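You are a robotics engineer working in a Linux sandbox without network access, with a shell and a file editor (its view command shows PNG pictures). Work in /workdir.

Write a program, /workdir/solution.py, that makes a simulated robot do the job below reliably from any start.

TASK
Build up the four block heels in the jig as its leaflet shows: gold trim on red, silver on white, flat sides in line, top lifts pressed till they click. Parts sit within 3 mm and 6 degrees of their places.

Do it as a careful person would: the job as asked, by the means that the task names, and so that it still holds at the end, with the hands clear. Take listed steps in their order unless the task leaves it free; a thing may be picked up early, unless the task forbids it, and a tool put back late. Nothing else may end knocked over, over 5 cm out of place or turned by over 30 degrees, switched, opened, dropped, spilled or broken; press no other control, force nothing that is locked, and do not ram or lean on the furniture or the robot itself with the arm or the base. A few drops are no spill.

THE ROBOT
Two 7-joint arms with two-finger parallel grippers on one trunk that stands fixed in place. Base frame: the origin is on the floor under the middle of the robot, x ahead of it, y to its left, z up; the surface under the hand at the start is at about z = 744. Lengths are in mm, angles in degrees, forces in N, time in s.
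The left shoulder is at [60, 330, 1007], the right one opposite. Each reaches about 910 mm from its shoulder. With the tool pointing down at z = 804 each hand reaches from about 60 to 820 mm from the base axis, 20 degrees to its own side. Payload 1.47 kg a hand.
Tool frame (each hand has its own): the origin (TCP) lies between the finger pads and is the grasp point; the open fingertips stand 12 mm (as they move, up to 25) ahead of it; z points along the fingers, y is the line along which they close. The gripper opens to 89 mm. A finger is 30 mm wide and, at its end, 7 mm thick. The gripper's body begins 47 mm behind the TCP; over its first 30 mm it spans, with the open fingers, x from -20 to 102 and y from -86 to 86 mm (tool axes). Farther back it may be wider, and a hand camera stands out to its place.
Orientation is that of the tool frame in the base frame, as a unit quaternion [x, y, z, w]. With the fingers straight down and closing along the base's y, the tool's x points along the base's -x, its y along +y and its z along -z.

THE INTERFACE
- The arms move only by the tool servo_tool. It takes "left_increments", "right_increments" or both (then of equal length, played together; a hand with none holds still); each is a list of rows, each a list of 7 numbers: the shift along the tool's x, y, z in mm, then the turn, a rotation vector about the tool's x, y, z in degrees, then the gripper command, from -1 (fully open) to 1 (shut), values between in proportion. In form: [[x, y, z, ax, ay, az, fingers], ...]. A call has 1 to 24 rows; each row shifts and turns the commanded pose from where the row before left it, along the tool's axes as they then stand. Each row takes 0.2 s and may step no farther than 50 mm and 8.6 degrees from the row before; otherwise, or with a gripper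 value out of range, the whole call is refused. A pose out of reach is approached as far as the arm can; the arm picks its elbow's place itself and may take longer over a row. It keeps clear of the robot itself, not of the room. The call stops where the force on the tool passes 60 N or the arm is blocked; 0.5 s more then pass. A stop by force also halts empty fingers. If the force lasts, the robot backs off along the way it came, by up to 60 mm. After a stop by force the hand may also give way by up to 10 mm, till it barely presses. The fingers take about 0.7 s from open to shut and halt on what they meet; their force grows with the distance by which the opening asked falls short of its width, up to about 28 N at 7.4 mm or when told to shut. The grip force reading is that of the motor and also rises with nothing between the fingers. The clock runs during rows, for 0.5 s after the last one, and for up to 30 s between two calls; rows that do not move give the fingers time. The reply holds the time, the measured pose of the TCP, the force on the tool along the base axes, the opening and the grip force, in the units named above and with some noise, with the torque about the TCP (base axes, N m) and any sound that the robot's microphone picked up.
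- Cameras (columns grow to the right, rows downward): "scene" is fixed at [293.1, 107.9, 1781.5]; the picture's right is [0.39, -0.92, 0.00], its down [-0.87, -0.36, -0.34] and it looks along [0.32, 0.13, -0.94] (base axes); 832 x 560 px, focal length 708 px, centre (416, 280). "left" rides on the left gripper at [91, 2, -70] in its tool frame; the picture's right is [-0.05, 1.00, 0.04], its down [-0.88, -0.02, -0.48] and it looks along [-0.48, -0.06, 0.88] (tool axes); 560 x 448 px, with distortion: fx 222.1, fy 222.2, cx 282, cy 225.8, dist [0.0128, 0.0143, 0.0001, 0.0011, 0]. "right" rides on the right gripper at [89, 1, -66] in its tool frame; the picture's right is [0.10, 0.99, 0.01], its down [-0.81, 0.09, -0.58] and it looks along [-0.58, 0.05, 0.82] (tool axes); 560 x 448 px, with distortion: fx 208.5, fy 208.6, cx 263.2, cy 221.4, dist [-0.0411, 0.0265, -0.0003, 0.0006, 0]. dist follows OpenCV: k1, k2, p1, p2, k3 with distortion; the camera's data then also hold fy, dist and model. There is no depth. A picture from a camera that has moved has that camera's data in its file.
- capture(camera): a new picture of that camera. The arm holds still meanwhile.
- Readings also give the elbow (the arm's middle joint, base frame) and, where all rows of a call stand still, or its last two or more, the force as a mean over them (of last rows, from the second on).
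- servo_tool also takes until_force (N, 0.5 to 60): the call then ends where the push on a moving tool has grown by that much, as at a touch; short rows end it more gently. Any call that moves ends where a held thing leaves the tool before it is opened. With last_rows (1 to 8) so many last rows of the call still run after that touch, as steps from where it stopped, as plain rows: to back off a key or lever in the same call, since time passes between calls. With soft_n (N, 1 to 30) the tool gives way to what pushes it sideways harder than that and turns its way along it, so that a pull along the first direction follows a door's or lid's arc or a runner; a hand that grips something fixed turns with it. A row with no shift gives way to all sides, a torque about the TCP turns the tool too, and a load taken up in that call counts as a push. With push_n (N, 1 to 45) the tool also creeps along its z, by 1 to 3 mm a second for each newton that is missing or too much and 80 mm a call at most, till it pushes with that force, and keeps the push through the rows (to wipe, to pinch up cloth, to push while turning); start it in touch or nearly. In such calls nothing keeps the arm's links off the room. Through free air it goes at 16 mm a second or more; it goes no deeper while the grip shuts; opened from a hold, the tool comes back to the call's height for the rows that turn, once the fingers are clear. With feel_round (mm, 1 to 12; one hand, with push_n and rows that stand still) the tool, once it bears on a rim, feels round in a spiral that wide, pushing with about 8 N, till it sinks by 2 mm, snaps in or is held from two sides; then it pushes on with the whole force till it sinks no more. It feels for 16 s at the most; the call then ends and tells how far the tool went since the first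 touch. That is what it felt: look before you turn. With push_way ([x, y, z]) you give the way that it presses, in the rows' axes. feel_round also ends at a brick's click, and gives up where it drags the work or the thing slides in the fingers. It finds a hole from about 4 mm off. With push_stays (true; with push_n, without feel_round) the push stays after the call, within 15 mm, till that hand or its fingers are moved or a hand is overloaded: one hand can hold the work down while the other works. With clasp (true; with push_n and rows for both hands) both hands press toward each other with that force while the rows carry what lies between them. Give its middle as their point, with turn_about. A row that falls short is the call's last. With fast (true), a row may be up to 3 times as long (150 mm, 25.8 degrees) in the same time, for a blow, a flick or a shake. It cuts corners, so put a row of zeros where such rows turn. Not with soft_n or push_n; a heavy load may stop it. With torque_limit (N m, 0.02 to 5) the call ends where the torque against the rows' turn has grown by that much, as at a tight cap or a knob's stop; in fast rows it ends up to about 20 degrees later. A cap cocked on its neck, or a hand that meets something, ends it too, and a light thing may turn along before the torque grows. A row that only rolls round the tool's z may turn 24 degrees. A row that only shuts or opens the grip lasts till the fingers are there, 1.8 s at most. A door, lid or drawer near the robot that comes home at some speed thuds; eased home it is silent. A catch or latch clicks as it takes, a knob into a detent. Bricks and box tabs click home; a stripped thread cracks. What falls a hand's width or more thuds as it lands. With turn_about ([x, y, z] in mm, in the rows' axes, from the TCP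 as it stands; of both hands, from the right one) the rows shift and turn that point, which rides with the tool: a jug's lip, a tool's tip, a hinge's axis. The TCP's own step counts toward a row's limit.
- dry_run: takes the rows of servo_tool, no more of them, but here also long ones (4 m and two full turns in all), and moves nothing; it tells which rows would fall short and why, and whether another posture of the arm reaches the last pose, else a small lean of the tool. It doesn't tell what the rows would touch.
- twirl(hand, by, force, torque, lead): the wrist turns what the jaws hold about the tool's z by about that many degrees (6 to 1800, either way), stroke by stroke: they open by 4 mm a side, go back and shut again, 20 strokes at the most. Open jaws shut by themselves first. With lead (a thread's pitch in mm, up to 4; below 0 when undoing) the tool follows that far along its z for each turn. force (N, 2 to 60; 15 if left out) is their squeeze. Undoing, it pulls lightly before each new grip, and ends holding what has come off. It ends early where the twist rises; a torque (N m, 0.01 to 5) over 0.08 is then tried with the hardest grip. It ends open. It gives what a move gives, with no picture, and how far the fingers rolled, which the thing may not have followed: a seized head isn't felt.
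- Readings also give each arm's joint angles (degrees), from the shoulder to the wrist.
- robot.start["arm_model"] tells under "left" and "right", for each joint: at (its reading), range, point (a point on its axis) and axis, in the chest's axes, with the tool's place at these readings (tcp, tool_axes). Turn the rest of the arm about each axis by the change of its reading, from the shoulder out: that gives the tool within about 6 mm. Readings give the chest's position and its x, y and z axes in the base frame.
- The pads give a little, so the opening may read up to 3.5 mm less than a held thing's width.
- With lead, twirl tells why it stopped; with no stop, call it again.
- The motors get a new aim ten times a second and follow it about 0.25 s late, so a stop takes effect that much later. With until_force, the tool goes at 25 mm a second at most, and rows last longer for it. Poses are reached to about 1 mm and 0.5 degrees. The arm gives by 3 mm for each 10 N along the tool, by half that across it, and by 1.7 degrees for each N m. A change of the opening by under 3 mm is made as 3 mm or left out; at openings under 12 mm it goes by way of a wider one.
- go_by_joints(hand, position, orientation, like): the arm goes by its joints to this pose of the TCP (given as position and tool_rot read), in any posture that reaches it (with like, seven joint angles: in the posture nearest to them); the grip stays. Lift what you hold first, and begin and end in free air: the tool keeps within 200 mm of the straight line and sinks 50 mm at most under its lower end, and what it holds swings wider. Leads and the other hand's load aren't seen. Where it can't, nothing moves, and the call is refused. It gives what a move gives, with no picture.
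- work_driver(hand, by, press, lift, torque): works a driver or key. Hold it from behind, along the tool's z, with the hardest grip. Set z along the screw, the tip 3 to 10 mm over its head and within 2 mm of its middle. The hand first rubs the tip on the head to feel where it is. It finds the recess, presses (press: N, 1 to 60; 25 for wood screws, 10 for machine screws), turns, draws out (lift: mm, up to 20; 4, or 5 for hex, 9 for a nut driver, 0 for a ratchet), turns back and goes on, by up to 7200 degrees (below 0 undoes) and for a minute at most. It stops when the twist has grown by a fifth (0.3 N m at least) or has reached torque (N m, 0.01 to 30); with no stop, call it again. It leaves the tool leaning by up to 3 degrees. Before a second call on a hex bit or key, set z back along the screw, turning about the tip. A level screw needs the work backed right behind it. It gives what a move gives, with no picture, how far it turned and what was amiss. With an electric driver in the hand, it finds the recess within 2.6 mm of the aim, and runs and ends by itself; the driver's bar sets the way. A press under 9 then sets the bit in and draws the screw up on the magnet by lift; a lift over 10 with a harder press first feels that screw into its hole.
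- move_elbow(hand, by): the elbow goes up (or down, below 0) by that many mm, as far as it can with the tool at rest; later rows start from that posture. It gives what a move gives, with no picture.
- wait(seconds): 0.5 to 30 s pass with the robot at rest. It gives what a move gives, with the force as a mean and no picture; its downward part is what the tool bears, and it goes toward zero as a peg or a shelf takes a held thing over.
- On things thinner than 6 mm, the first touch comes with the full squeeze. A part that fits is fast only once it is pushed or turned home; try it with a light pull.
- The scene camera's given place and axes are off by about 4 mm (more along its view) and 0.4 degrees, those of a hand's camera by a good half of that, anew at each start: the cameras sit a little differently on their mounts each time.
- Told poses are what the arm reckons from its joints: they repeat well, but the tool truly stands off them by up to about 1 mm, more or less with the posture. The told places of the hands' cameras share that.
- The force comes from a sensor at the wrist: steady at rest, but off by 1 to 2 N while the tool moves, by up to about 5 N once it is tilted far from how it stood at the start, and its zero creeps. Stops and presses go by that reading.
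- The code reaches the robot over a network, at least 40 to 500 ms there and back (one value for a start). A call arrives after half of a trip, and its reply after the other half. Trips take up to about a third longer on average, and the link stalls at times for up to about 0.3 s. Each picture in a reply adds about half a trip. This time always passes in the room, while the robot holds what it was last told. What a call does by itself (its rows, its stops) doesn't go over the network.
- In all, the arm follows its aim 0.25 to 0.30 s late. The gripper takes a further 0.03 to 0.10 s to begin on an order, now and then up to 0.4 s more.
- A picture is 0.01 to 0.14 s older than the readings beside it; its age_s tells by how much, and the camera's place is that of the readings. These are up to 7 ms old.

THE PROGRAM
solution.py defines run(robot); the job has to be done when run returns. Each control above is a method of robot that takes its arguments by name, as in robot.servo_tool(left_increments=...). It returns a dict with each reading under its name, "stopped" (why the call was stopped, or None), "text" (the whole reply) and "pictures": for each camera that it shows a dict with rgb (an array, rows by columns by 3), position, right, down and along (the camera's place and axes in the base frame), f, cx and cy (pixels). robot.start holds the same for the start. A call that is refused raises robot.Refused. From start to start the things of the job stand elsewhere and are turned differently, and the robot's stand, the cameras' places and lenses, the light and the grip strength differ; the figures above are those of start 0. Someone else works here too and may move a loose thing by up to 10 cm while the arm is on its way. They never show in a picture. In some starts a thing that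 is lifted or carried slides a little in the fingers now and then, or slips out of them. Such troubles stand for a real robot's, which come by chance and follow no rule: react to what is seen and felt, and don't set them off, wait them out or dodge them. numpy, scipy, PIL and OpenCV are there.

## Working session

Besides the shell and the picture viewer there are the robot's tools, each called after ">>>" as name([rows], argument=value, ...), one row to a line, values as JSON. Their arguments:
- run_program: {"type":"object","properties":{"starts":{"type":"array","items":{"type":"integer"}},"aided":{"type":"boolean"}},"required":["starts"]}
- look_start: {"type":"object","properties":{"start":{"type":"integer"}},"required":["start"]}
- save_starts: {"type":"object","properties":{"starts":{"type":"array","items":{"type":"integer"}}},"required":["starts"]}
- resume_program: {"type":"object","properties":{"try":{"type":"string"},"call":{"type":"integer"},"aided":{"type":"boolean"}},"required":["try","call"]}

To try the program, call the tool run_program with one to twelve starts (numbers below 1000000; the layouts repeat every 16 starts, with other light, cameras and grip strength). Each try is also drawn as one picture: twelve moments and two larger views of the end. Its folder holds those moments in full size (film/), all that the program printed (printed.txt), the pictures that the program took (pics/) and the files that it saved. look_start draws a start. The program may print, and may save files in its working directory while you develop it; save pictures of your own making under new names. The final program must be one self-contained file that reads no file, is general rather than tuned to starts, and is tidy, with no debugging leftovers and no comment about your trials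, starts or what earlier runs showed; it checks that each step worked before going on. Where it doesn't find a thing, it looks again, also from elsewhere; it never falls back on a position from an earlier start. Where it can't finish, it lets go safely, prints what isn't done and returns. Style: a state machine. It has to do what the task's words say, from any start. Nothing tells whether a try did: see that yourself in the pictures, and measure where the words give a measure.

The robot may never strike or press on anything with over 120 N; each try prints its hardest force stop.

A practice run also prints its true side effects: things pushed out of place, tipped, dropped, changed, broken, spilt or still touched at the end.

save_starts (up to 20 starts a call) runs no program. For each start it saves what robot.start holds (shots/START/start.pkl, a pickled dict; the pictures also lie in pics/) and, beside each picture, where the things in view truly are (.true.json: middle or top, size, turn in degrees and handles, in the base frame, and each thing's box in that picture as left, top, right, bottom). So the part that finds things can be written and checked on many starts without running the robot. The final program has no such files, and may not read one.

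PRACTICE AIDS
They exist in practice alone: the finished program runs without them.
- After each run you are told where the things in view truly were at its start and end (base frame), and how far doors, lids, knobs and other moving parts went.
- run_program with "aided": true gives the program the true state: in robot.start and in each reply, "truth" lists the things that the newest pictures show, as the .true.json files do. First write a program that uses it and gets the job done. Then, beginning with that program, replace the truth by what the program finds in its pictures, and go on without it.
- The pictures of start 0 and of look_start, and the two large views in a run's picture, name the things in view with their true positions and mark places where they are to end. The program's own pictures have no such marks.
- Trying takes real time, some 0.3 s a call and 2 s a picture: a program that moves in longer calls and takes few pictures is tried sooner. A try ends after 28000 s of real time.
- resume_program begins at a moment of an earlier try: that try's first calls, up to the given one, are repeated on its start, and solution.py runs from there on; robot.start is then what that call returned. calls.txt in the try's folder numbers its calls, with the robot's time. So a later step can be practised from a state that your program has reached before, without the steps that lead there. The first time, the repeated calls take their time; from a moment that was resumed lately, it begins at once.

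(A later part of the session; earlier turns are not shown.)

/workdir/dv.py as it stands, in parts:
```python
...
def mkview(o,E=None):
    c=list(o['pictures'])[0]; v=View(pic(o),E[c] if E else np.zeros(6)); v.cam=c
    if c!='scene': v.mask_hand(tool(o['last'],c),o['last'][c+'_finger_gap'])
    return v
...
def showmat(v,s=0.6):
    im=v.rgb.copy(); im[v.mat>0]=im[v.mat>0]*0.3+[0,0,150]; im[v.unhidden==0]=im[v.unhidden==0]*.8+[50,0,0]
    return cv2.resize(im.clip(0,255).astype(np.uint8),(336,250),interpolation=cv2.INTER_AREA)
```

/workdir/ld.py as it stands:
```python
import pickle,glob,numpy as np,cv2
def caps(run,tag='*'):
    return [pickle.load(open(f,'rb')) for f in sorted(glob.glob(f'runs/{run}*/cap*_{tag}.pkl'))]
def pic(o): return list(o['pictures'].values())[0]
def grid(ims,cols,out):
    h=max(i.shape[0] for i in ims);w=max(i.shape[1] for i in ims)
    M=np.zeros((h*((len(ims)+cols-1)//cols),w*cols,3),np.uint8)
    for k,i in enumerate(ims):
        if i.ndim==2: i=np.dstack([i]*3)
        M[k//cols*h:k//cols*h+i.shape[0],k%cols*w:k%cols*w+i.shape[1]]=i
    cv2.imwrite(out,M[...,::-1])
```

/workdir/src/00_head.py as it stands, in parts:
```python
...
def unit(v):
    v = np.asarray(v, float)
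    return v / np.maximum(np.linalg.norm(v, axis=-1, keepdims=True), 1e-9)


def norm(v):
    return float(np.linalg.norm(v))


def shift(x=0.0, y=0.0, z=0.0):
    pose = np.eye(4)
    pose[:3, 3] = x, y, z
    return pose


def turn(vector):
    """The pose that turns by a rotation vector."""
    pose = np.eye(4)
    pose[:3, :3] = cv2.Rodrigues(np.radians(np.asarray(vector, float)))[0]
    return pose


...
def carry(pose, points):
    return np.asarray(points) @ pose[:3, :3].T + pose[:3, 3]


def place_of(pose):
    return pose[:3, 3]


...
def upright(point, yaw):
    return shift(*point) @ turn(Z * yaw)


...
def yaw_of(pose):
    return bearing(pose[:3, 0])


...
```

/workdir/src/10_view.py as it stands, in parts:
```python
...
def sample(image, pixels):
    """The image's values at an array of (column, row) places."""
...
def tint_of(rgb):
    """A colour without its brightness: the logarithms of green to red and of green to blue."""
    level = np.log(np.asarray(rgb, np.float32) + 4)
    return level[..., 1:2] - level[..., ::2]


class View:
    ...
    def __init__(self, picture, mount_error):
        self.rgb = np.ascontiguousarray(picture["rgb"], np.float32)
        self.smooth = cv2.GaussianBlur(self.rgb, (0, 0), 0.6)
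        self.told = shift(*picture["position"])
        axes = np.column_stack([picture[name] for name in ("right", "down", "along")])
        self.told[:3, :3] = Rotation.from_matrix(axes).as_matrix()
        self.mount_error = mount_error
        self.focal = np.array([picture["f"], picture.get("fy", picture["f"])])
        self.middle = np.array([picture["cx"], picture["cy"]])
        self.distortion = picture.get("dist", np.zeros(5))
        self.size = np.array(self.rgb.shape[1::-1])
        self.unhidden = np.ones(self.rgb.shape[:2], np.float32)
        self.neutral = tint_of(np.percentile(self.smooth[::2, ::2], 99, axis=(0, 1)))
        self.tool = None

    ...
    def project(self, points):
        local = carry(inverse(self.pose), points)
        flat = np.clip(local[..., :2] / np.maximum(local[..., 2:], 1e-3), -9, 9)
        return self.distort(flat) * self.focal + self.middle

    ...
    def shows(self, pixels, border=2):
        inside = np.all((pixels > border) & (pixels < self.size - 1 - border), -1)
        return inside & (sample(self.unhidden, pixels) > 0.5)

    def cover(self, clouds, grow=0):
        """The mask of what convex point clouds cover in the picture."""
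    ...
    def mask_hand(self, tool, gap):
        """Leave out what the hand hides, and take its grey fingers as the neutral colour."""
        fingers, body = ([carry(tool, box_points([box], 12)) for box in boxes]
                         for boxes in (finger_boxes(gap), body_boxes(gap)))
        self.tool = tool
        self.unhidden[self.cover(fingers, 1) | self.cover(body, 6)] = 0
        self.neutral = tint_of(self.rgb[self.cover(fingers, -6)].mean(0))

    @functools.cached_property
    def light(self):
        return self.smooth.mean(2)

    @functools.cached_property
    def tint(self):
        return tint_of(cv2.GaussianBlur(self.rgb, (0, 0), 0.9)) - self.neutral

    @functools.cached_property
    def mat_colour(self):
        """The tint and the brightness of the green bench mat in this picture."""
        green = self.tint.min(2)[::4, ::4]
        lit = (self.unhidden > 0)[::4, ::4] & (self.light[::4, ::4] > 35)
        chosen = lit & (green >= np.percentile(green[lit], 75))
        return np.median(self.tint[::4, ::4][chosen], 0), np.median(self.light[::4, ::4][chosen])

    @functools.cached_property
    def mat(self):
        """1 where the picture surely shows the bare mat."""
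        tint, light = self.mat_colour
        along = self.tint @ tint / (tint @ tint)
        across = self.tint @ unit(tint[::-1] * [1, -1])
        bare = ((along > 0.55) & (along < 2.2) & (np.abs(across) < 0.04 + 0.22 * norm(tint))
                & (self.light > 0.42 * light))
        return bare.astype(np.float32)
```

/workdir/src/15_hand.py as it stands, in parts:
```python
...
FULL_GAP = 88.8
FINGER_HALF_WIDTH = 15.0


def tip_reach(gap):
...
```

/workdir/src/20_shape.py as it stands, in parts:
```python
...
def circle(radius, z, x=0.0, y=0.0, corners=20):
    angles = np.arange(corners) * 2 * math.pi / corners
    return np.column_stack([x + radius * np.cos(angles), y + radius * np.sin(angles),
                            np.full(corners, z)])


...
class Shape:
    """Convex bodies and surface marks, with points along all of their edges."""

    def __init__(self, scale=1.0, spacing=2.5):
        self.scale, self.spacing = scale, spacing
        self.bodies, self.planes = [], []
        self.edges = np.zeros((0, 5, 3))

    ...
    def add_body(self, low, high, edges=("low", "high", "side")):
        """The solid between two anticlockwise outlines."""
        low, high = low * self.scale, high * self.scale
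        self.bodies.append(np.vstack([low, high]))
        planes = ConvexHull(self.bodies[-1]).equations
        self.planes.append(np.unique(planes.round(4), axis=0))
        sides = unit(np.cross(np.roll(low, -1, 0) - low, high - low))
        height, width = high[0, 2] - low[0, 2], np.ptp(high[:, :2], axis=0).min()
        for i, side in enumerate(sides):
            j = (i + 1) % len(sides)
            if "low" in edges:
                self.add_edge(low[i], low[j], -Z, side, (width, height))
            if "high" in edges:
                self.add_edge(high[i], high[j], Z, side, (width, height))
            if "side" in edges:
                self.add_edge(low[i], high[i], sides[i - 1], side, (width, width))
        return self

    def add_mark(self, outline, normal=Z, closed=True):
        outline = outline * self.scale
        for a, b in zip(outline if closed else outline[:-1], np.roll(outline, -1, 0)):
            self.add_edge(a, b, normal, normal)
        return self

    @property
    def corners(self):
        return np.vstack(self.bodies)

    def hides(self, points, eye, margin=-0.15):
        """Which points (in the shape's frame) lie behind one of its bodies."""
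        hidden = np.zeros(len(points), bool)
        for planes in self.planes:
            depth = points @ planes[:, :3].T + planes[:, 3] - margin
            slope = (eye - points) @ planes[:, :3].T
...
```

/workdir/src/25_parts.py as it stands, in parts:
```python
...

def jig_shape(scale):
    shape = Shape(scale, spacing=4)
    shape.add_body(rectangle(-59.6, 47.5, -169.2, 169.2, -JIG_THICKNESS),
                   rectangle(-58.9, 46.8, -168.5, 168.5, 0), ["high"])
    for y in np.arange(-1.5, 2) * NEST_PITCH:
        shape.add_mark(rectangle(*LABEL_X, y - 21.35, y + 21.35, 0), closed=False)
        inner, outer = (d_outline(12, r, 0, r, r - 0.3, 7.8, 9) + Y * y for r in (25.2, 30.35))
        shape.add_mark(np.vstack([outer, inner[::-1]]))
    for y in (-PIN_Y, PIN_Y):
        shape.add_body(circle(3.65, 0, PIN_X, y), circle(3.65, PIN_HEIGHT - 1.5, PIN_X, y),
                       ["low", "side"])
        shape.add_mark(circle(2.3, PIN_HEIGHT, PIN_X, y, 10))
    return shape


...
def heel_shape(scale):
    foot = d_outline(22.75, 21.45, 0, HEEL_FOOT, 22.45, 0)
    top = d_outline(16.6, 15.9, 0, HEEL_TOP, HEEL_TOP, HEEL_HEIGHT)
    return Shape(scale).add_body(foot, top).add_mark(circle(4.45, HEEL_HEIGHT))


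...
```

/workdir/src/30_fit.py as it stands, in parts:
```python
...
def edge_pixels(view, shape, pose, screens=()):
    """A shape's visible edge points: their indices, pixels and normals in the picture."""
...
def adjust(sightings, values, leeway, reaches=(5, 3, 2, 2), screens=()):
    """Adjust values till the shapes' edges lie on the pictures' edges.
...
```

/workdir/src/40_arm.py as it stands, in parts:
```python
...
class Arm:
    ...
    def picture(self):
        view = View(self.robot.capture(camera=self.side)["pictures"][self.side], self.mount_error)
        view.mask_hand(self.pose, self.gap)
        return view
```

View /workdir/v/a.png

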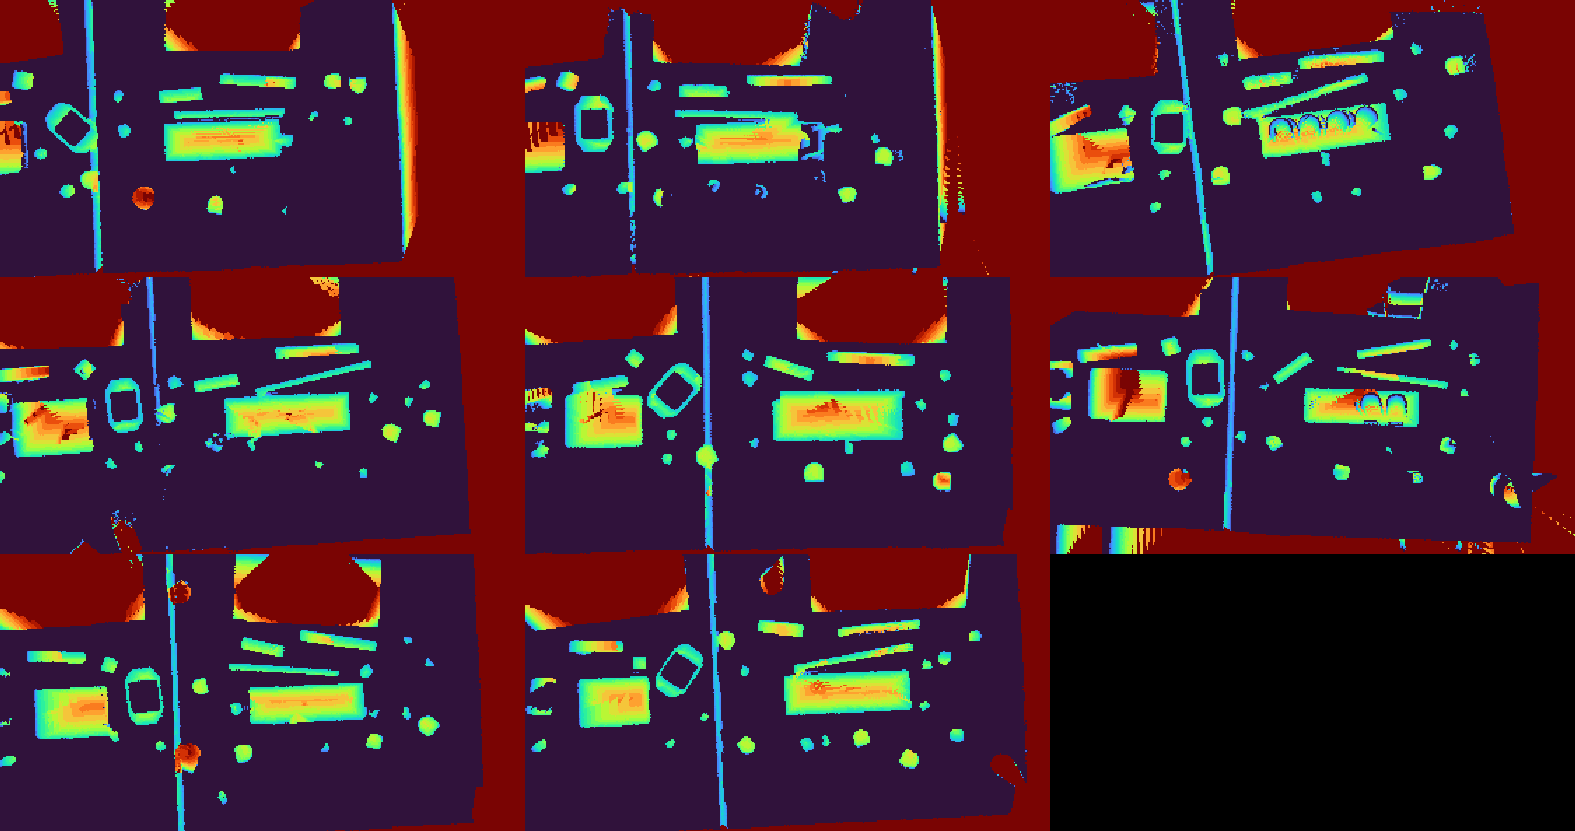

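```bash
cd /workdir && python3 - <<'EOF'
s=open('src/10_view.py').read()
i=s.index("    @functools.cached_property\n    def mat_colour")
s=s[:i]+'''    @functools.cached_property
    def mat_colour(self):
        """The tint and the brightness of the green bench mat in this picture."""
        tint, light = self.tint[::4, ::4], self.light[::4, ::4]
        green = tint @ [2, 1] - 2 * np.abs(tint @ [1, -2])
        lit = (self.unhidden[::4, ::4] > 0) & (light > 45) & (light < 215)
        chosen = lit & (green >= np.percentile(green[lit], 75))
        return np.median(tint[chosen], 0), np.median(light[chosen])

    @functools.cached_property
    def mat(self):
        """1 where the picture surely shows the bare mat."""
        tint, light = self.mat_colour
        along = self.tint @ tint / (tint @ tint)
        across = self.tint @ unit(tint[::-1] * [1, -1])
        green = ((along > 0.5) & (along < 2.2) & (np.abs(across) < 0.03 + 0.22 * norm(tint))
                 & (self.light > 0.35 * light) & (self.smooth.max(2) < 245) & (self.unhidden > 0))
        weight = green.astype(np.float32) + 1e-3
        usual = cv2.blur(self.light * weight, (91, 91)) / cv2.blur(weight, (91, 91))
        patches = ndimage.label(green & (self.light > 0.45 * usual) & (self.light < 1.25 * usual))[0]
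        return ((patches > 0) & (np.bincount(patches.ravel())[patches] > 500)).astype(np.float32)
'''
s=s.replace("self.neutral = tint_of(self.rgb[self.cover(fingers, -6)].mean(0))","self.neutral = tint_of(self.rgb[self.cover(fingers, -6)].mean(0)) - FINGER_TINT")
s=s.replace("self.neutral = tint_of(np.percentile(self.smooth[::2, ::2], 99, axis=(0, 1)))","self.neutral = np.zeros(2)")
open('src/10_view.py','w').write(s)
s=open('src/15_hand.py').read()
s=s.replace("FINGER_HALF_WIDTH = 15.0\n","FINGER_HALF_WIDTH = 15.0\nFINGER_TINT = np.float32([0.0, 0.0])\n")
open('src/15_hand.py','w').write(s)
EOF
cat > t.py <<'EOF'
from dv import *
import warnings; warnings.simplefilter('ignore')
for s in range(8):
    V=[mkview(o) for o in caps(f'011_start{s}','sv')]
    tr=pickle.load(open(f'runs/011_start{s}/start.pkl','rb'))['truth']; T=tr[0]['foot_top_z'][0]
    for VV in (V[:6],V[6:]):
        out=[np.median([v.mat_colour[0] for v in VV],0)]
        for name,r,dz in (('silver',11,4),('gold',11,4),('lift',3,4),('keeper',3,6),('red',18,0),('white',18,0)):
            a=[]
            for t in tr:
                if name in t['name']:
                    for v in VV:
                        p=circle(r,dz)+t['centre']
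                        if r==18: p=p[(p-t['centre'])@unit((v.eye-t['centre'])*[1,1,0])>12]
                        if r==18 and norm((v.eye-t['centre'])[:2])<120: continue
                        px=v.project(p); ok=v.shows(px)&(sample(v.rgb,px).max(1)<245)
                        a+=list(np.column_stack([sample(v.tint,px),sample(v.light,px)/v.mat_colour[1]])[ok])
            out.append(np.median(a,0) if a else np.zeros(3))
        print(s,*out)
EOF
python3 t.py
```

```text
0 [0.19 0.09] [-0.01 -0.03  1.14] [-0.23  0.76  0.99] [-0.02 -0.07  0.5 ] [ 0.42 -0.48  1.16] [-1.03  0.54  0.57] [-0.04 -0.08  1.66]
0 [0.17 0.09] [ 0.01 -0.01  1.15] [-0.2   0.72  1.2 ] [ 0.01 -0.05  0.52] [0. 0. 0.] [-0.92  0.56  0.48] [ 0.02 -0.06  1.19]
1 [0.12 0.02] [ 0.02 -0.12  1.27] [-0.22  0.71  0.75] [-0.05 -0.11  0.37] [ 0.44 -0.53  0.97] [-1.03  0.2   0.58] [ 0.03 -0.07  1.34]
1 [0.13 0.05] [ 0.03 -0.06  0.91] [0. 0. 0.] [-0.02 -0.06  0.42] [ 0.01 -0.11  2.03] [-1.01  0.67  0.44] [ 0.03 -0.06  0.97]
2 [0.13 0.01] [ 0.03 -0.11  1.37] [-0.17  0.55  0.68] [-0.02 -0.09  0.45] [ 0.47 -0.52  0.92] [-1.07 -0.06  0.62] [ 0.02 -0.11  1.44]
2 [0.15 0.06] [ 0.01 -0.06  2.02] [-0.16  0.6   1.38] [-0.03 -0.08  0.43] [ 0.24 -0.43  1.19] [0. 0. 0.] [ 0.02 -0.07  1.19]
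3 [0.15 0.01] [ 0.07 -0.15  1.23] [-0.23  0.58  0.89] [-0.04 -0.09  0.84] [ 0.38 -0.41  1.12] [-0.91  0.07  0.85] [ 0.04 -0.1   1.31]
3 [0.14 0.05] [ 0.05 -0.1   1.94] [0.   0.01 2.02] [-0.02 -0.03  0.45] [ 0.32 -0.37  1.35] [-1.03  0.19  0.71] [ 0.01 -0.05  1.41]
4 [0.15 0.1 ] [-0.01 -0.07  1.31] [-0.21  0.71  0.94] [-0.03 -0.08  0.43] [ 0.48 -0.49  1.07] [-1.1  -0.13  0.66] [-0.03 -0.08  1.28]
4 [0.11 0.1 ] [-0.02 -0.05  1.43] [-0.03  0.38  1.61] [-0.05 -0.05  0.42] [ 0.28 -0.36  1.07] [-0.95 -0.04  0.46] [-0.04 -0.04  1.24]
5 [0.12 0.03] [ 0.03 -0.03  1.53] [-0.12  0.75  1.23] [-0.03 -0.07  0.41] [ 0.3  -0.49  1.16] [-1.07  0.41  0.67] [-0.02 -0.05  1.57]
5 [0.12 0.04] [-0.   -0.07  1.53] [-0.15  0.92  0.84] [-0.   -0.08  0.4 ] [0. 0. 0.] [-0.99  0.41  0.59] [ 0.01 -0.07  1.24]
6 [0.17 0.08] [ 0.03 -0.07  1.06] [-0.19  0.93  1.21] [-0.03 -0.07  0.4 ] [ 0.42 -0.55  1.18] [-1.15 -0.01  0.48] [-0.01 -0.08  1.52]
6 [0.16 0.08] [-0.03 -0.06  1.22] [-0.23  0.86  0.84] [-0.02 -0.07  0.41] [ 0.13 -0.34  1.46] [-1.08 -0.06  0.53] [ 0.01 -0.06  1.08]
7 [0.14 0.03] [ 0.01 -0.05  0.85] [-0.18  0.82  0.68] [-0.04 -0.07  0.4 ] [ 0.3  -0.54  1.  ] [-1.13  0.2   0.45] [-0.05 -0.08  1.15]
7 [0.17 0.02] [-0.01 -0.04  1.34] [-0.22  0.89  0.92] [-0.03 -0.1   0.33] [ 0.33 -0.57  1.01] [-1.09  0.24  0.46] [ 0.01 -0.08  0.95]
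```

```bash
cd /workdir && sed -i 's/FINGER_TINT = np.float32(\[0.0, 0.0\])/FINGER_TINT = np.float32([0.0, 0.06])/' src/15_hand.py && sed -i 's/green = tint @ \[2, 1\] - 2 \* np.abs(tint @ \[1, -2\])/green = tint.min(2)/' src/10_view.py && cat > t.py <<'EOF'
from dv import *
import warnings; warnings.simplefilter('ignore')
ims=[]
xs=np.arange(990,200,-4.);ys=np.arange(900,-600,-4.)
for s in range(8):
    V=[mkview(o) for o in caps(f'011_start{s}','sv')]
    tr=pickle.load(open(f'runs/011_start{s}/start.pkl','rb'))['truth']; T=tr[0]['foot_top_z'][0]
    P=np.stack([*np.meshgrid(xs,ys,indexing='ij'),np.full((len(xs),len(ys)),T)],-1)
    H=np.full(P.shape[:2],260.); t0=time.time()
    for h in (0,4,8,12,16,20,25,30,36,42,50,60,75,90,110,130,150,175,200,230):
        todo=H>259; p=P[todo]+Z*h; free=np.zeros(len(p))
        for v in V:
            px=v.project(p); free+=(sample(v.mat,px)>0.9)&v.shows(px)
        H[todo]=np.where(free>=1,h,260)
    ims.append(cv2.applyColorMap((np.sqrt(H/260)*255).astype(np.uint8),cv2.COLORMAP_TURBO)[...,::-1])
grid([cv2.resize(i,None,fx=1.4,fy=1.4,interpolation=0) for i in ims],3,'v/a.png')
EOF
python3 t.py
```

```text
(no output)
```

View /workdir/v/a.png

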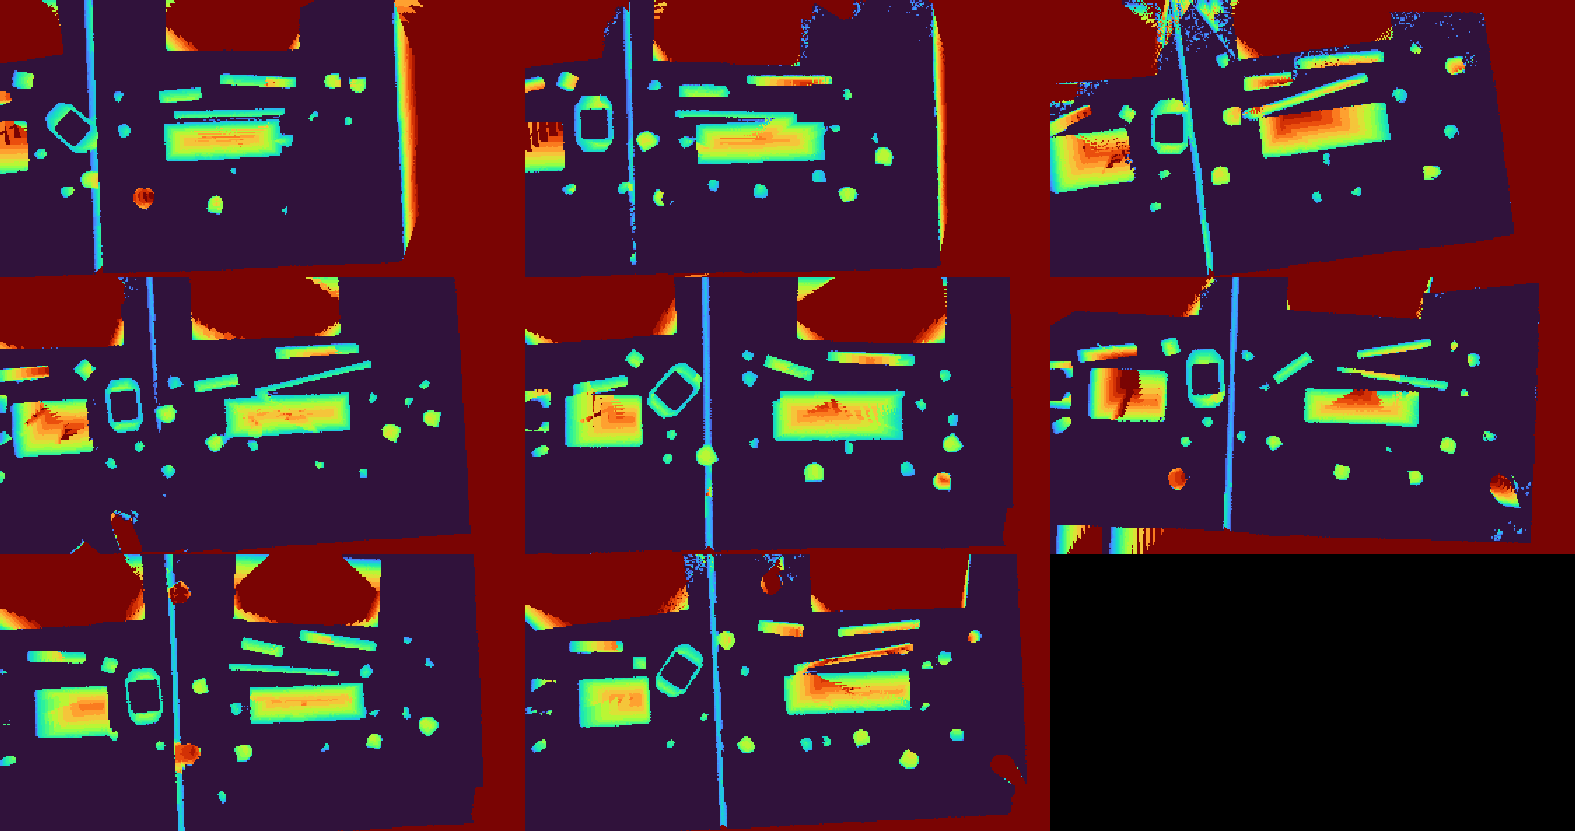

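```bash
cd /workdir && cat > t.py <<'EOF'
from dv import *
ims=[]
for s,ks in ((2,(1,2,4,8,9)),(7,(1,2,8,9,0))):
    V=[mkview(o) for o in caps(f'011_start{s}','sv')]
    for k in ks: ims.append(showmat(V[k])); print(s,k,V[k].mat_colour,V[k].neutral)
grid(ims,5,'v/a.png')
EOF
python3 t.py
```

```text
2 1 (array([0.15, 0.05], dtype=float32), np.float32(105.75969)) [-0.11  0.11]
2 2 (array([0.12, 0.05], dtype=float32), np.float32(101.936584)) [-0.08  0.12]
2 4 (array([0.12, 0.07], dtype=float32), np.float32(98.36027)) [-0.09  0.1 ]
2 8 (array([0.11, 0.1 ], dtype=float32), np.float32(84.70501)) [0.05 0.04]
2 9 (array([0.14, 0.1 ], dtype=float32), np.float32(81.30359)) [0.02 0.02]
7 1 (array([0.15, 0.08], dtype=float32), np.float32(137.99403)) [-0.03 -0.01]
7 2 (array([0.13, 0.07], dtype=float32), np.float32(159.35245)) [-0.03  0.01]
7 8 (array([0.15, 0.07], dtype=float32), np.float32(152.54681)) [ 0.04 -0.03]
7 9 (array([0.18, 0.07], dtype=float32), np.float32(114.13769)) [ 0.06 -0.05]
7 0 (array([0.11, 0.09], dtype=float32), np.float32(175.37283)) [-0.02 -0.01]
```

View /workdir/v/a.png

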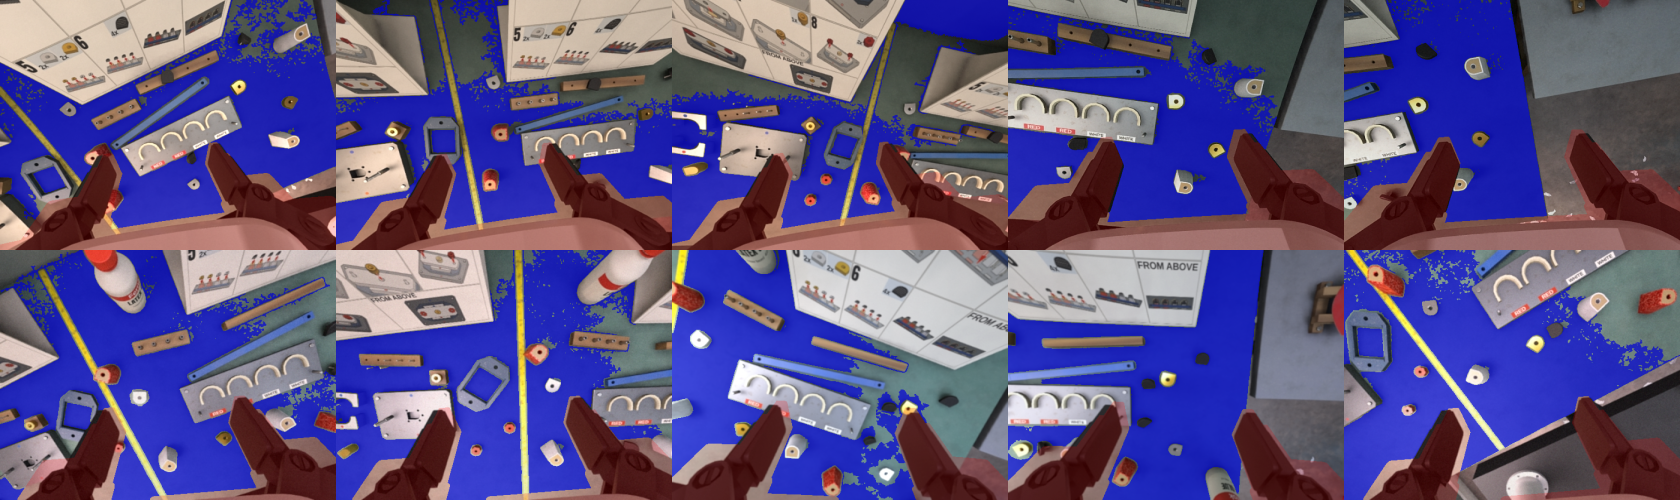

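```bash
cd /workdir && python3 - <<'EOF'
s=open('src/10_view.py').read()
i=s.index("    @functools.cached_property\n    def mat_colour")
s=s[:i]+'''    @functools.cached_property
    def greenness(self):
        return self.tint.sum(2) * (np.abs(self.tint @ np.float32([1, -1]) - 0.05) < 0.24)

    @functools.cached_property
    def mat_colour(self):
        """How green and how bright the bench mat is in this picture."""
        green, light = self.greenness[::4, ::4], self.light[::4, ::4]
        lit = (self.unhidden[::4, ::4] > 0) & (light > 45) & (light < 215)
        chosen = lit & (green >= np.percentile(green[lit], 70))
        return np.median(green[chosen]), np.median(light[chosen])

    @functools.cached_property
    def mat(self):
        """1 where the picture surely shows the bare mat."""
        green, light = self.mat_colour
        green = ((self.greenness > max(0.5 * green, 0.09)) & (self.light > 0.35 * light)
                 & (self.smooth.max(2) < 245) & (self.unhidden > 0))
        weight = green.astype(np.float32) + 1e-3
        usual = cv2.blur(self.light * weight, (91, 91)) / cv2.blur(weight, (91, 91))
        patches = ndimage.label(green & (self.light > 0.45 * usual) & (self.light < 1.25 * usual))[0]
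        return ((patches > 0) & (np.bincount(patches.ravel())[patches] > 500)).astype(np.float32)
'''
open('src/10_view.py','w').write(s)
EOF
cat > t.py <<'EOF'
from dv import *
ims=[]
for s,ks in ((2,(1,2,4,8,9)),(7,(1,2,8,9,0)),(1,(0,3,5,7,8)),(5,(0,3,6,7,8))):
    V=[mkview(o) for o in caps(f'011_start{s}','sv')]
    for k in ks: ims.append(showmat(V[k]))
    print([round(float(v.mat_colour[0]),2) for v in V])
grid(ims,5,'v/a.png')
EOF
python3 t.py
```

```text
[0.23, 0.21, 0.18, 0.26, 0.2, 0.24, 0.35, 0.33, 0.21, 0.25]
[0.24, 0.25, 0.23, 0.31, 0.25, 0.31, 0.3, 0.3, 0.26, 0.25]
[0.15, 0.24, 0.19, 0.26, 0.17, 0.27, 0.26, 0.26, 0.21, 0.23]
[0.25, 0.18, 0.17, 0.26, 0.22, 0.23, 0.25, 0.24, 0.22, 0.21]
```

View /workdir/v/a.png

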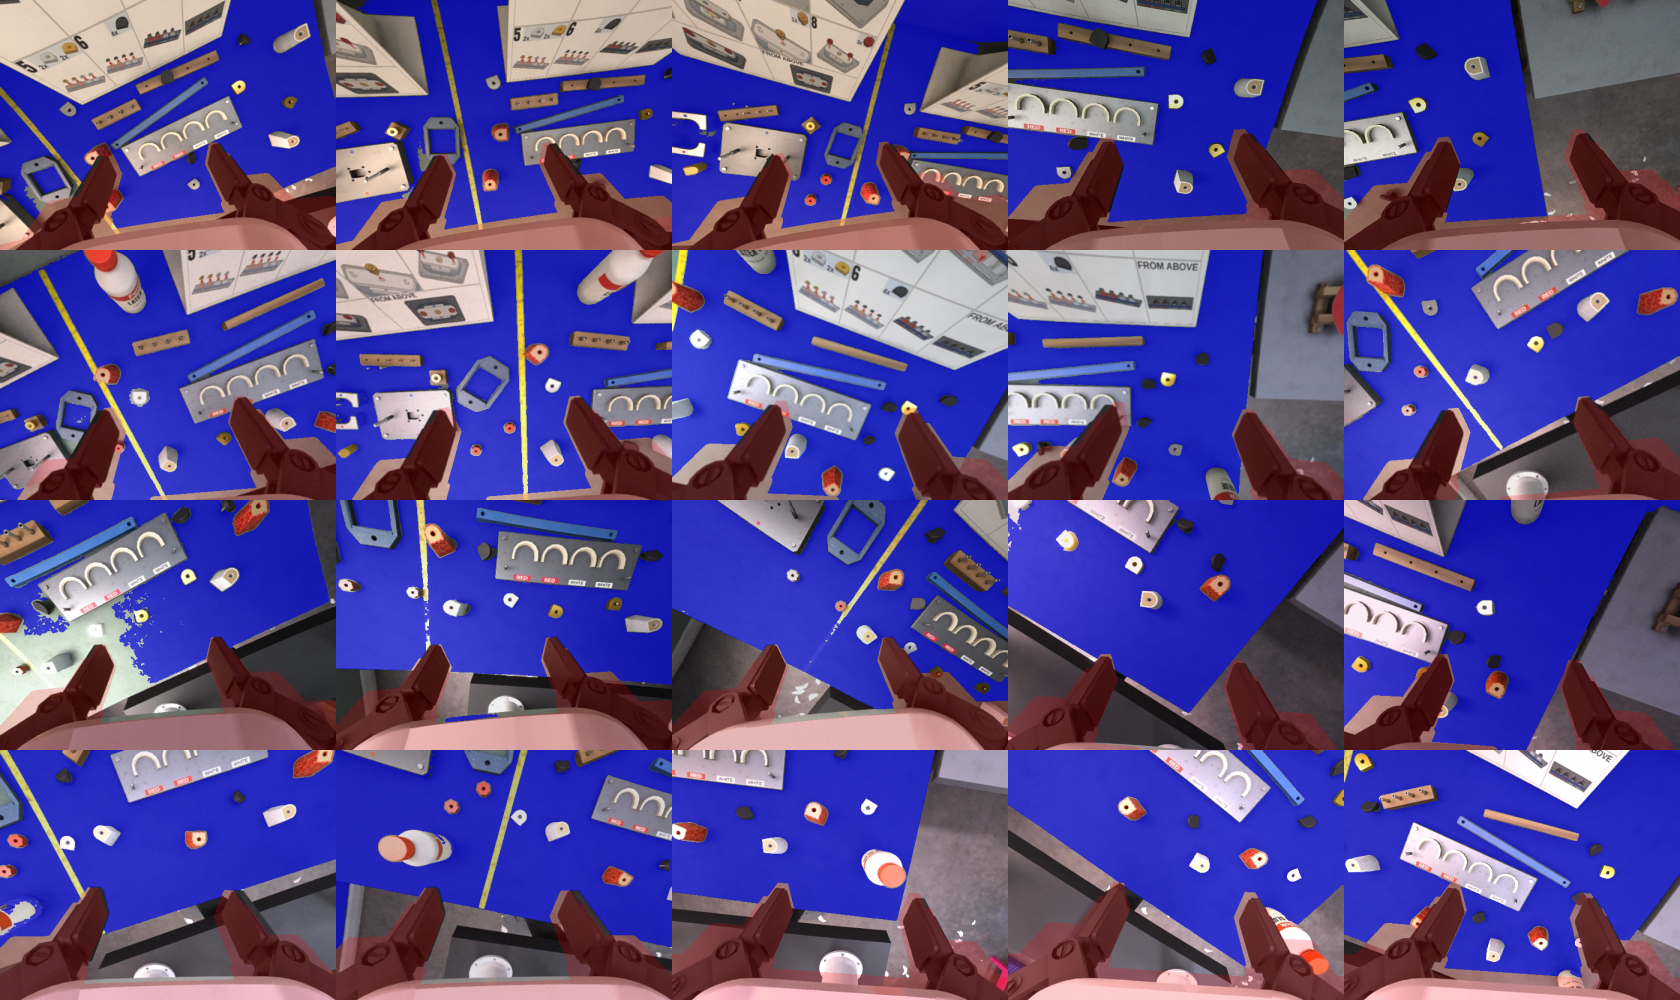

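```bash
cd /workdir && python3 - <<'EOF'
s=open('src/20_shape.py').read()
s=s.replace('''    def __init__(self, scale=1.0, spacing=2.5):
        self.scale, self.spacing = scale, spacing
''','''    def __init__(self, spacing=2.5):
        self.spacing = spacing
''')
s=s.replace("        low, high = low * self.scale, high * self.scale\n","").replace("        outline = outline * self.scale\n","")
s=s.replace('''    @property
    def corners(self):''','''    def scaled(self, scale):
        shape = Shape(self.spacing)
        shape.bodies = [body * scale for body in self.bodies]
        shape.planes = [planes * [1, 1, 1, scale] for planes in self.planes]
        shape.edges = self.edges * np.array([scale, 1, 1, 1, 1])[:, None]
        return shape

    @property
    def corners(self):''')
open('src/20_shape.py','w').write(s)
s=open('src/25_parts.py').read()
s=s.replace("_shape(scale)","_shape()").replace("Shape(scale, ","Shape(").replace("Shape(scale)","Shape()")
open('src/25_parts.py','w').write(s)
s=open('src/30_fit.py').read()
s+='''

def edge_scores(view, shape, pose, offsets, screens=()):
    """How much edge the picture has along a shape's edges, for each offset of the shape."""
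    _, pixels, normals = edge_pixels(view, shape, pose, screens)
    moves = view.project(place_of(pose) + offsets) - view.project(place_of(pose))
    places, along = pixels + moves[:, None], normals[:, ::-1] * [1, -1]
    across, aside = (np.linalg.norm(sample(view.smooth, places + step)
                                    - sample(view.smooth, places - step), axis=-1)
                     for step in (0.8 * normals, 0.8 * along))
    return ((across - aside) / (across + aside + 15)).sum(1) / (len(pixels) + 5)
'''
open('src/30_fit.py','w').write(s)
EOF
cat > src/35_plan.py <<'EOF'


# ------------------------------------------------- the bench seen from above

def level_grid(low, high, cell, z):
    xs, ys = (np.arange(a, b, cell) for a, b in zip(low[:2], high[:2]))
    return np.stack(np.meshgrid(xs, ys, z, indexing="ij"), -1)[:, :, 0]


def blend(views, points, layer):
    """The median of a picture layer at the points, over the three nearest views of each."""
    values, distances = [], []
    for view in views:
        pixels = view.project(points)
        values.append(sample(layer(view), pixels))
        distances.append(np.where(view.shows(pixels),
                                  np.linalg.norm(points - view.eye, axis=-1), np.inf))
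    order = np.argsort(distances, 0)[:3]
    values = np.take_along_axis(np.array(values), order, 0)
    seen = np.isfinite(np.take_along_axis(np.array(distances), order, 0))
    return np.median(np.where(seen, values, values[0]), 0) * seen[0]


def disc_mean(image, radius, inner=-1.0):
    span = np.arange(-math.ceil(radius), math.ceil(radius) + 1)
    distance = np.hypot(*np.meshgrid(span, span))
    kernel = np.clip(radius + 0.5 - distance, 0, 1) * np.clip(distance + 0.5 - inner, 0, 1)
    return cv2.filter2D(image, -1, kernel / kernel.sum())


def peaks(score, apart, count, least):
    """The grid indices of the highest peaks that lie some cells apart."""
    score, found = score.copy(), []
    while len(found) < count and score.max() > least:
        row, column = np.unravel_index(score.argmax(), score.shape)
        found.append((row, column))
        cv2.circle(score, (int(column), int(row)), round(apart), least, -1)
    return found


def oblongs(image, grid, length, width, count):
    """The poses of the oblongs (long along y) that stand out most from their surroundings."""
    cell = grid[1, 0, 0] - grid[0, 0, 0]
    span = np.arange(-round(0.62 * length / cell), round(0.62 * length / cell) + 1) * cell
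    offsets = np.stack(np.meshgrid(span, span, 0, indexing="ij"), -1)[:, :, 0]
    yaws, scores = np.arange(-90, 90, 2), []
    for yaw in yaws:
        outside = (np.abs(carry(turn(-Z * yaw), offsets))[..., :2] - (width / 2, length / 2)).max(2)
        inner, rim = np.clip(0.5 - outside / cell, 0, 1), 1.0 * (np.abs(outside - 14) < 10)
        scores.append(cv2.filter2D(image, -1, inner / inner.sum() - rim / rim.sum()))
    best, turns = np.max(scores, 0), yaws[np.argmax(scores, 0)]
    return [upright(grid[at], turns[at]) for at in peaks(best, 0.4 * length / cell, count, 0.2)]
EOF
cat > t.py <<'EOF'
from dv import *
LOW,HIGH=np.array([200,-600]),np.array([990,900])
ims=[]
for s in range(8):
    E={'left':np.zeros(6),'right':np.zeros(6)}
    V=[mkview(o,E) for o in caps(f'011_start{s}','sv')]
    tr=pickle.load(open(f'runs/011_start{s}/start.pkl','rb'))['truth']; T=tr[0]['foot_top_z'][0]
    t0=time.time()
    g=level_grid(LOW,HIGH,4,750.)
    bare=blend(V,g,lambda v:v.mat)
    c=oblongs(1-bare,g,350,110,3); t1=time.time()
    S=jig_shape()
    for P in c:
        vs=sorted(V,key=lambda v:norm(v.eye-place_of(P)))[:4]
        best=[]
        offs=np.stack(np.meshgrid(np.arange(-15,16,2.5),np.arange(-15,16,2.5),0),-1).reshape(-1,3)
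        for flip in (0,180):
          for z in (-10,0,10):
            def sight(p):
                sh=S.scaled(p[4]); return [(v,sh,upright(p[:3],p[3])) for v in vs]
            p,sh=adjust(sight,[*place_of(P)+Z*z,yaw_of(P)+flip,1.04],[8,8,8,2,.04],(10,8,6,4,3,2))
            best.append((np.nanmean(sh),p))
        print(s,T,tr[0]['size'][0]/318.7,place_of(P),yaw_of(P),np.array([b[0] for b in best]),max(best,key=lambda b:b[0])[1])
    print(t1-t0,time.time()-t1)
EOF
python3 t.py
```

```text
0 744.0 1.0009413241292753 [588. 264. 750.] 2.0 [0.88 0.88 0.88 0.46 0.46 0.46] [597.46 265.71 756.96   2.32   1.  ]
0 744.0 1.0009413241292753 [876. 896. 750.] -2.0 [0.25 0.28 0.26 0.24 0.26 0.23] [876.18 899.17 748.8   -3.06   1.01]
0 744.0 1.0009413241292753 [200. -48. 750.] -2.0 [0.14 0.19 0.18 0.18 0.18 0.23] [195.12 -52.42 748.68 178.15   0.92]
0.6384577751159668 0.6864891052246094
1 746.0 1.0793850015688735 [580. 224. 750.] 2.0 [0.47 0.45 0.74 0.3  0.35 0.35] [590.95 229.82 758.7    1.84   1.08]
1 746.0 1.0793850015688735 [988. 484. 750.] -88.0 [0.23 0.22 0.22 0.21 0.27 0.29] [988.38 488.69 761.26  94.29   1.05]
1 746.0 1.0793850015688735 [988. 744. 750.] -90.0 [0.28 0.33 0.21 0.24 0.34 0.34] [977.41 748.35 770.57  96.75   1.08]
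0.5830872058868408 0.6438508033752441
2 731.0 1.0982114841543773 [620. 112. 750.] 8.0 [0.66 0.76 0.76 0.36 0.34 0.34] [627.21 124.69 748.08   7.81   1.1 ]
2 731.0 1.0982114841543773 [204. 160. 750.] -6.000000000000001 [0.23 0.15 0.17 0.22 0.13 0.14] [200.54 165.24 723.42  -0.56   0.95]
2 731.0 1.0982114841543773 [980. 340. 750.] 82.0 [0.13 0.14 0.16 0.13 0.14 0.13] [974.81 339.83 767.48  82.78   1.04]
0.5753107070922852 0.7158761024475098
3 744.0 1.0668340131785379 [600.  76. 750.] 4.0 [0.43 0.61 0.61 0.34 0.37 0.37] [606.42  77.95 756.62   3.95   1.07]
3 744.0 1.0668340131785379 [ 204. -240.  750.] -2.0 [0.22 0.21 0.14 0.23 0.16 0.13] [ 181.8  -247.92  713.87  179.99    0.99]
3 744.0 1.0668340131785379 [988. 304. 750.] -90.0 [0.2  0.3  0.33 0.28 0.31 0.25] [993.09 310.36 762.01 -88.17   1.03]
0.5727288722991943 0.7137424945831299
4 738.0 1.104486978349545 [988.  76. 750.] -90.0 [0.26 0.25 0.27 0.26 0.27 0.28] [997.05  84.17 758.76  91.25   1.11]
4 738.0 1.104486978349545 [988. 520. 750.] -90.0 [0.29 0.31 0.28 0.27 0.31 0.28] [981.69 511.88 756.79 -86.56   1.  ]
4 738.0 1.104486978349545 [612.   0. 750.] 0.0 [0.31 0.3  0.45 0.28 0.32 0.37] [602.74   4.9  779.01   0.77   1.02]
0.5729780197143555 0.6723332405090332
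5 737.0 0.9883903357389395 [620.  20. 750.] -4.0 [0.6  0.61 0.61 0.39 0.39 0.39] [624.28  15.55 754.46  -2.02   0.98]
5 737.0 0.9883903357389395 [200. -56. 750.] 0.0 [0.21 0.19 0.14 0.17 0.16 0.17] [203.96 -62.38 738.41  -2.24   0.92]
5 737.0 0.9883903357389395 [ 204. -196.  750.] 2.0 [0.17 0.24 0.2  0.19 0.15 0.14] [ 192.87 -199.89  729.3    -1.92    0.94]
0.5715696811676025 0.7336068153381348
6 734.0 0.9978035770316913 [564.  24. 750.] 2.0 [0.8  0.8  0.8  0.43 0.43 0.43] [572.78  30.71 750.11   2.56   0.99]
6 734.0 0.9978035770316913 [844. -32. 750.] -2.0 [0.28 0.27 0.23 0.28 0.26 0.25] [847.13 -33.57 733.06 176.38   1.08]
6 734.0 0.9978035770316913 [568. 172. 750.] -2.0 [0.3  0.49 0.48 0.29 0.28 0.24] [566.07 169.51 749.92   2.51   0.99]
0.5679023265838623 0.7983729839324951
7 733.0 1.0731095073737058 [596. -16. 750.] 2.0 [0.77 0.77 0.77 0.37 0.37 0.37] [602.61 -16.9  751.05   2.79   1.08]
7 733.0 1.0731095073737058 [ 200. -280.  750.] 0.0 [0.2  0.18 0.13 0.21 0.14 0.14] [ 178.7  -289.45  710.17  180.05    0.94]
7 733.0 1.0731095073737058 [ 204. -140.  750.] -2.0 [0.17 0.15 0.16 0.19 0.15 0.12] [ 191.19 -134.57  729.    180.13    0.9 ]
0.5642549991607666 0.7178695201873779
```

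```bash
cd /workdir && python3 - <<'EOF'
s=open('src/35_plan.py').read()
s=s.replace("scores.append(cv2.filter2D(image, -1, inner / inner.sum() - rim / rim.sum()))",
"scores.append(cv2.filter2D(image, -1, inner / inner.sum() - rim / rim.sum(),\n                                   borderType=cv2.BORDER_REPLICATE))")
s=s.replace('''def blend(views''','''def offsets_within(reach, step):
    grid = level_grid((-reach, -reach), (reach + step / 2,) * 2, step, 0.0).reshape(-1, 3)
    return grid[np.linalg.norm(grid, axis=1) < reach + step / 2]


def nearest_views(views, point, count):
    showing = [view for view in views if view.shows(view.project(point), 8)]
    return sorted(showing, key=lambda view: norm(view.eye - point))[:count]


def blend(views''',1)
open('src/35_plan.py','w').write(s)
s=open('src/10_view.py').read()
s=s.replace('''    @functools.cached_property
    def greenness(self):
        return self.tint.sum(2) * (np.abs(self.tint @ np.float32([1, -1]) - 0.05) < 0.24)
''','''    @functools.cached_property
    def blueness(self):
        """Blue is above zero here; red, gold and wood are below it."""
        return self.tint[..., 0] - self.tint[..., 1]

    @functools.cached_property
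    def greenness(self):
        return self.tint.sum(2) * (np.abs(self.blueness - 0.05) < 0.24)
''')
open('src/10_view.py','w').write(s)
EOF
cat > t.py <<'EOF'
from dv import *
LOW,HIGH=np.array([200,-600]),np.array([990,900])
ims=[]; res={}
for s in range(8):
    E={'left':np.zeros(6),'right':np.zeros(6)}
    V=[mkview(o,E) for o in caps(f'011_start{s}','sv')]
    tr=pickle.load(open(f'runs/011_start{s}/start.pkl','rb'))['truth']; T=tr[0]['foot_top_z'][0]
    t0=time.time()
    g=level_grid(LOW,HIGH,4,750.)
    grey=blend(V,g,lambda v:(1-v.mat)*(np.abs(v.blueness)<0.35))
    ims.append((grey[::-1,::-1]*255).astype(np.uint8))
    c=oblongs(grey,g,350,110,2); t1=time.time()
    S=jig_shape()
    for P in c:
        vs=nearest_views(V,place_of(P),3)
        offs=np.vstack([offsets_within(15,2.5)+Z*z for z in np.arange(-15,21,4)])
        best=[]
        for flip,yaw,sc in itertools.product((0,180),(-2,0,2),(0.95,1,1.05,1.1)):
            sh=S.scaled(sc); Q=P@turn(Z*(flip+yaw))@shift(6)
            sco=np.mean([edge_scores(v,sh,Q,offs) for v in vs],0)
            best.append((sco.max(),[*place_of(Q)+offs[sco.argmax()],yaw_of(Q),sc]))
        best.sort(key=lambda b:-b[0])
        def sight(p):
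            sh=S.scaled(p[4]); return [(v,sh,upright(p[:3],p[3])) for v in vs]
        for b in best[:1]:
            p,sh=adjust(sight,b[1],[8,8,8,2,.04],(6,4,3,2))
            print(s,T,round(tr[0]['size'][0]/318.7,3),round(b[0],2),np.array(b[1]),p,sh)
    print(t1-t0,time.time()-t1)
grid(ims,4,'v/a.png')
EOF
python3 t.py
```

```text
0 744.0 1.001 0.49 [598.   264.21 759.     2.     1.  ] [597.38 265.77 757.07   2.32   1.  ] [0.85 0.96 0.86]
0 744.0 1.001 0.06 [976.34 795.06 743.   -82.     1.05] [971.73 788.68 748.   -81.62   1.05] [0.22 0.24]
0.6587314605712891 3.2970643043518066
1 746.0 1.079 0.45 [590.   230.71 759.     2.     1.1 ] [590.85 229.92 758.72   1.85   1.08] [0.91 0.9  0.38]
1 746.0 1.079 0.17 [854.94 869.84 735.     8.     0.95] [853.46 868.17 735.72   7.04   0.97] [0.38]
0.6229598522186279 3.1494839191436768
2 731.0 1.098 0.52 [628.44 124.34 747.     8.     1.1 ] [627.21 124.74 748.57   7.8    1.1 ] [0.87 0.9  0.5 ]
2 731.0 1.098 0.07 [ 556.51  836.08  735.   -176.      1.1 ] [ 556.12  834.64  738.37 -172.92    1.09] [0.24 0.25]
0.6037836074829102 3.7277121543884277
3 744.0 1.067 0.43 [605.99  78.92 759.     4.     1.1 ] [606.48  78.01 756.84   3.96   1.07] [0.9  0.91 0.32]
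3 744.0 1.067 0.07 [868.   189.21 743.     2.     1.1 ] [869.77 189.06 740.91   2.24   1.13] [0.24 0.36 0.17]
0.6021809577941895 4.820789098739624
4 738.0 1.104 0.49 [591.5  10.  751.    0.    1.1] [591.53  11.3  752.76   0.69   1.1 ] [0.87 0.98 0.83]
4 738.0 1.104 0.1 [852.99 903.92 735.     4.     1.1 ] [852.62 906.06 739.52   3.41   1.13] [0.22]
0.6022312641143799 2.682636260986328
5 737.0 0.988 0.45 [626.    16.79 751.    -2.     1.  ] [624.02  16.38 752.35  -1.79   0.99] [0.94 0.29 0.83]
5 737.0 0.988 0.17 [944.49  62.08 743.    -4.     0.95] [943.36  63.05 743.06  -3.63   0.96] [0.42 0.32]
0.595348596572876 3.230008363723755
6 734.0 0.998 0.48 [574.    31.21 747.     2.     1.  ] [573.86  31.48 746.91   2.59   1.  ] [0.87 0.65 0.89]
6 734.0 0.998 0.23 [ 580.5  -103.79  747.      2.      0.95] [ 580.65 -107.09  746.57    2.74    0.99] [0.37 0.49 0.38]
0.6154124736785889 4.706992864608765
7 733.0 1.073 0.4 [604.5  -15.79 751.     2.     1.1 ] [602.67 -16.75 750.44   2.92   1.08] [0.85 0.91 0.67]
7 733.0 1.073 0.1 [857.47 595.63 735.     6.     1.  ] [856.02 594.78 739.04   7.04   1.01] [0.31 0.37]
0.6119625568389893 4.099042892456055
```

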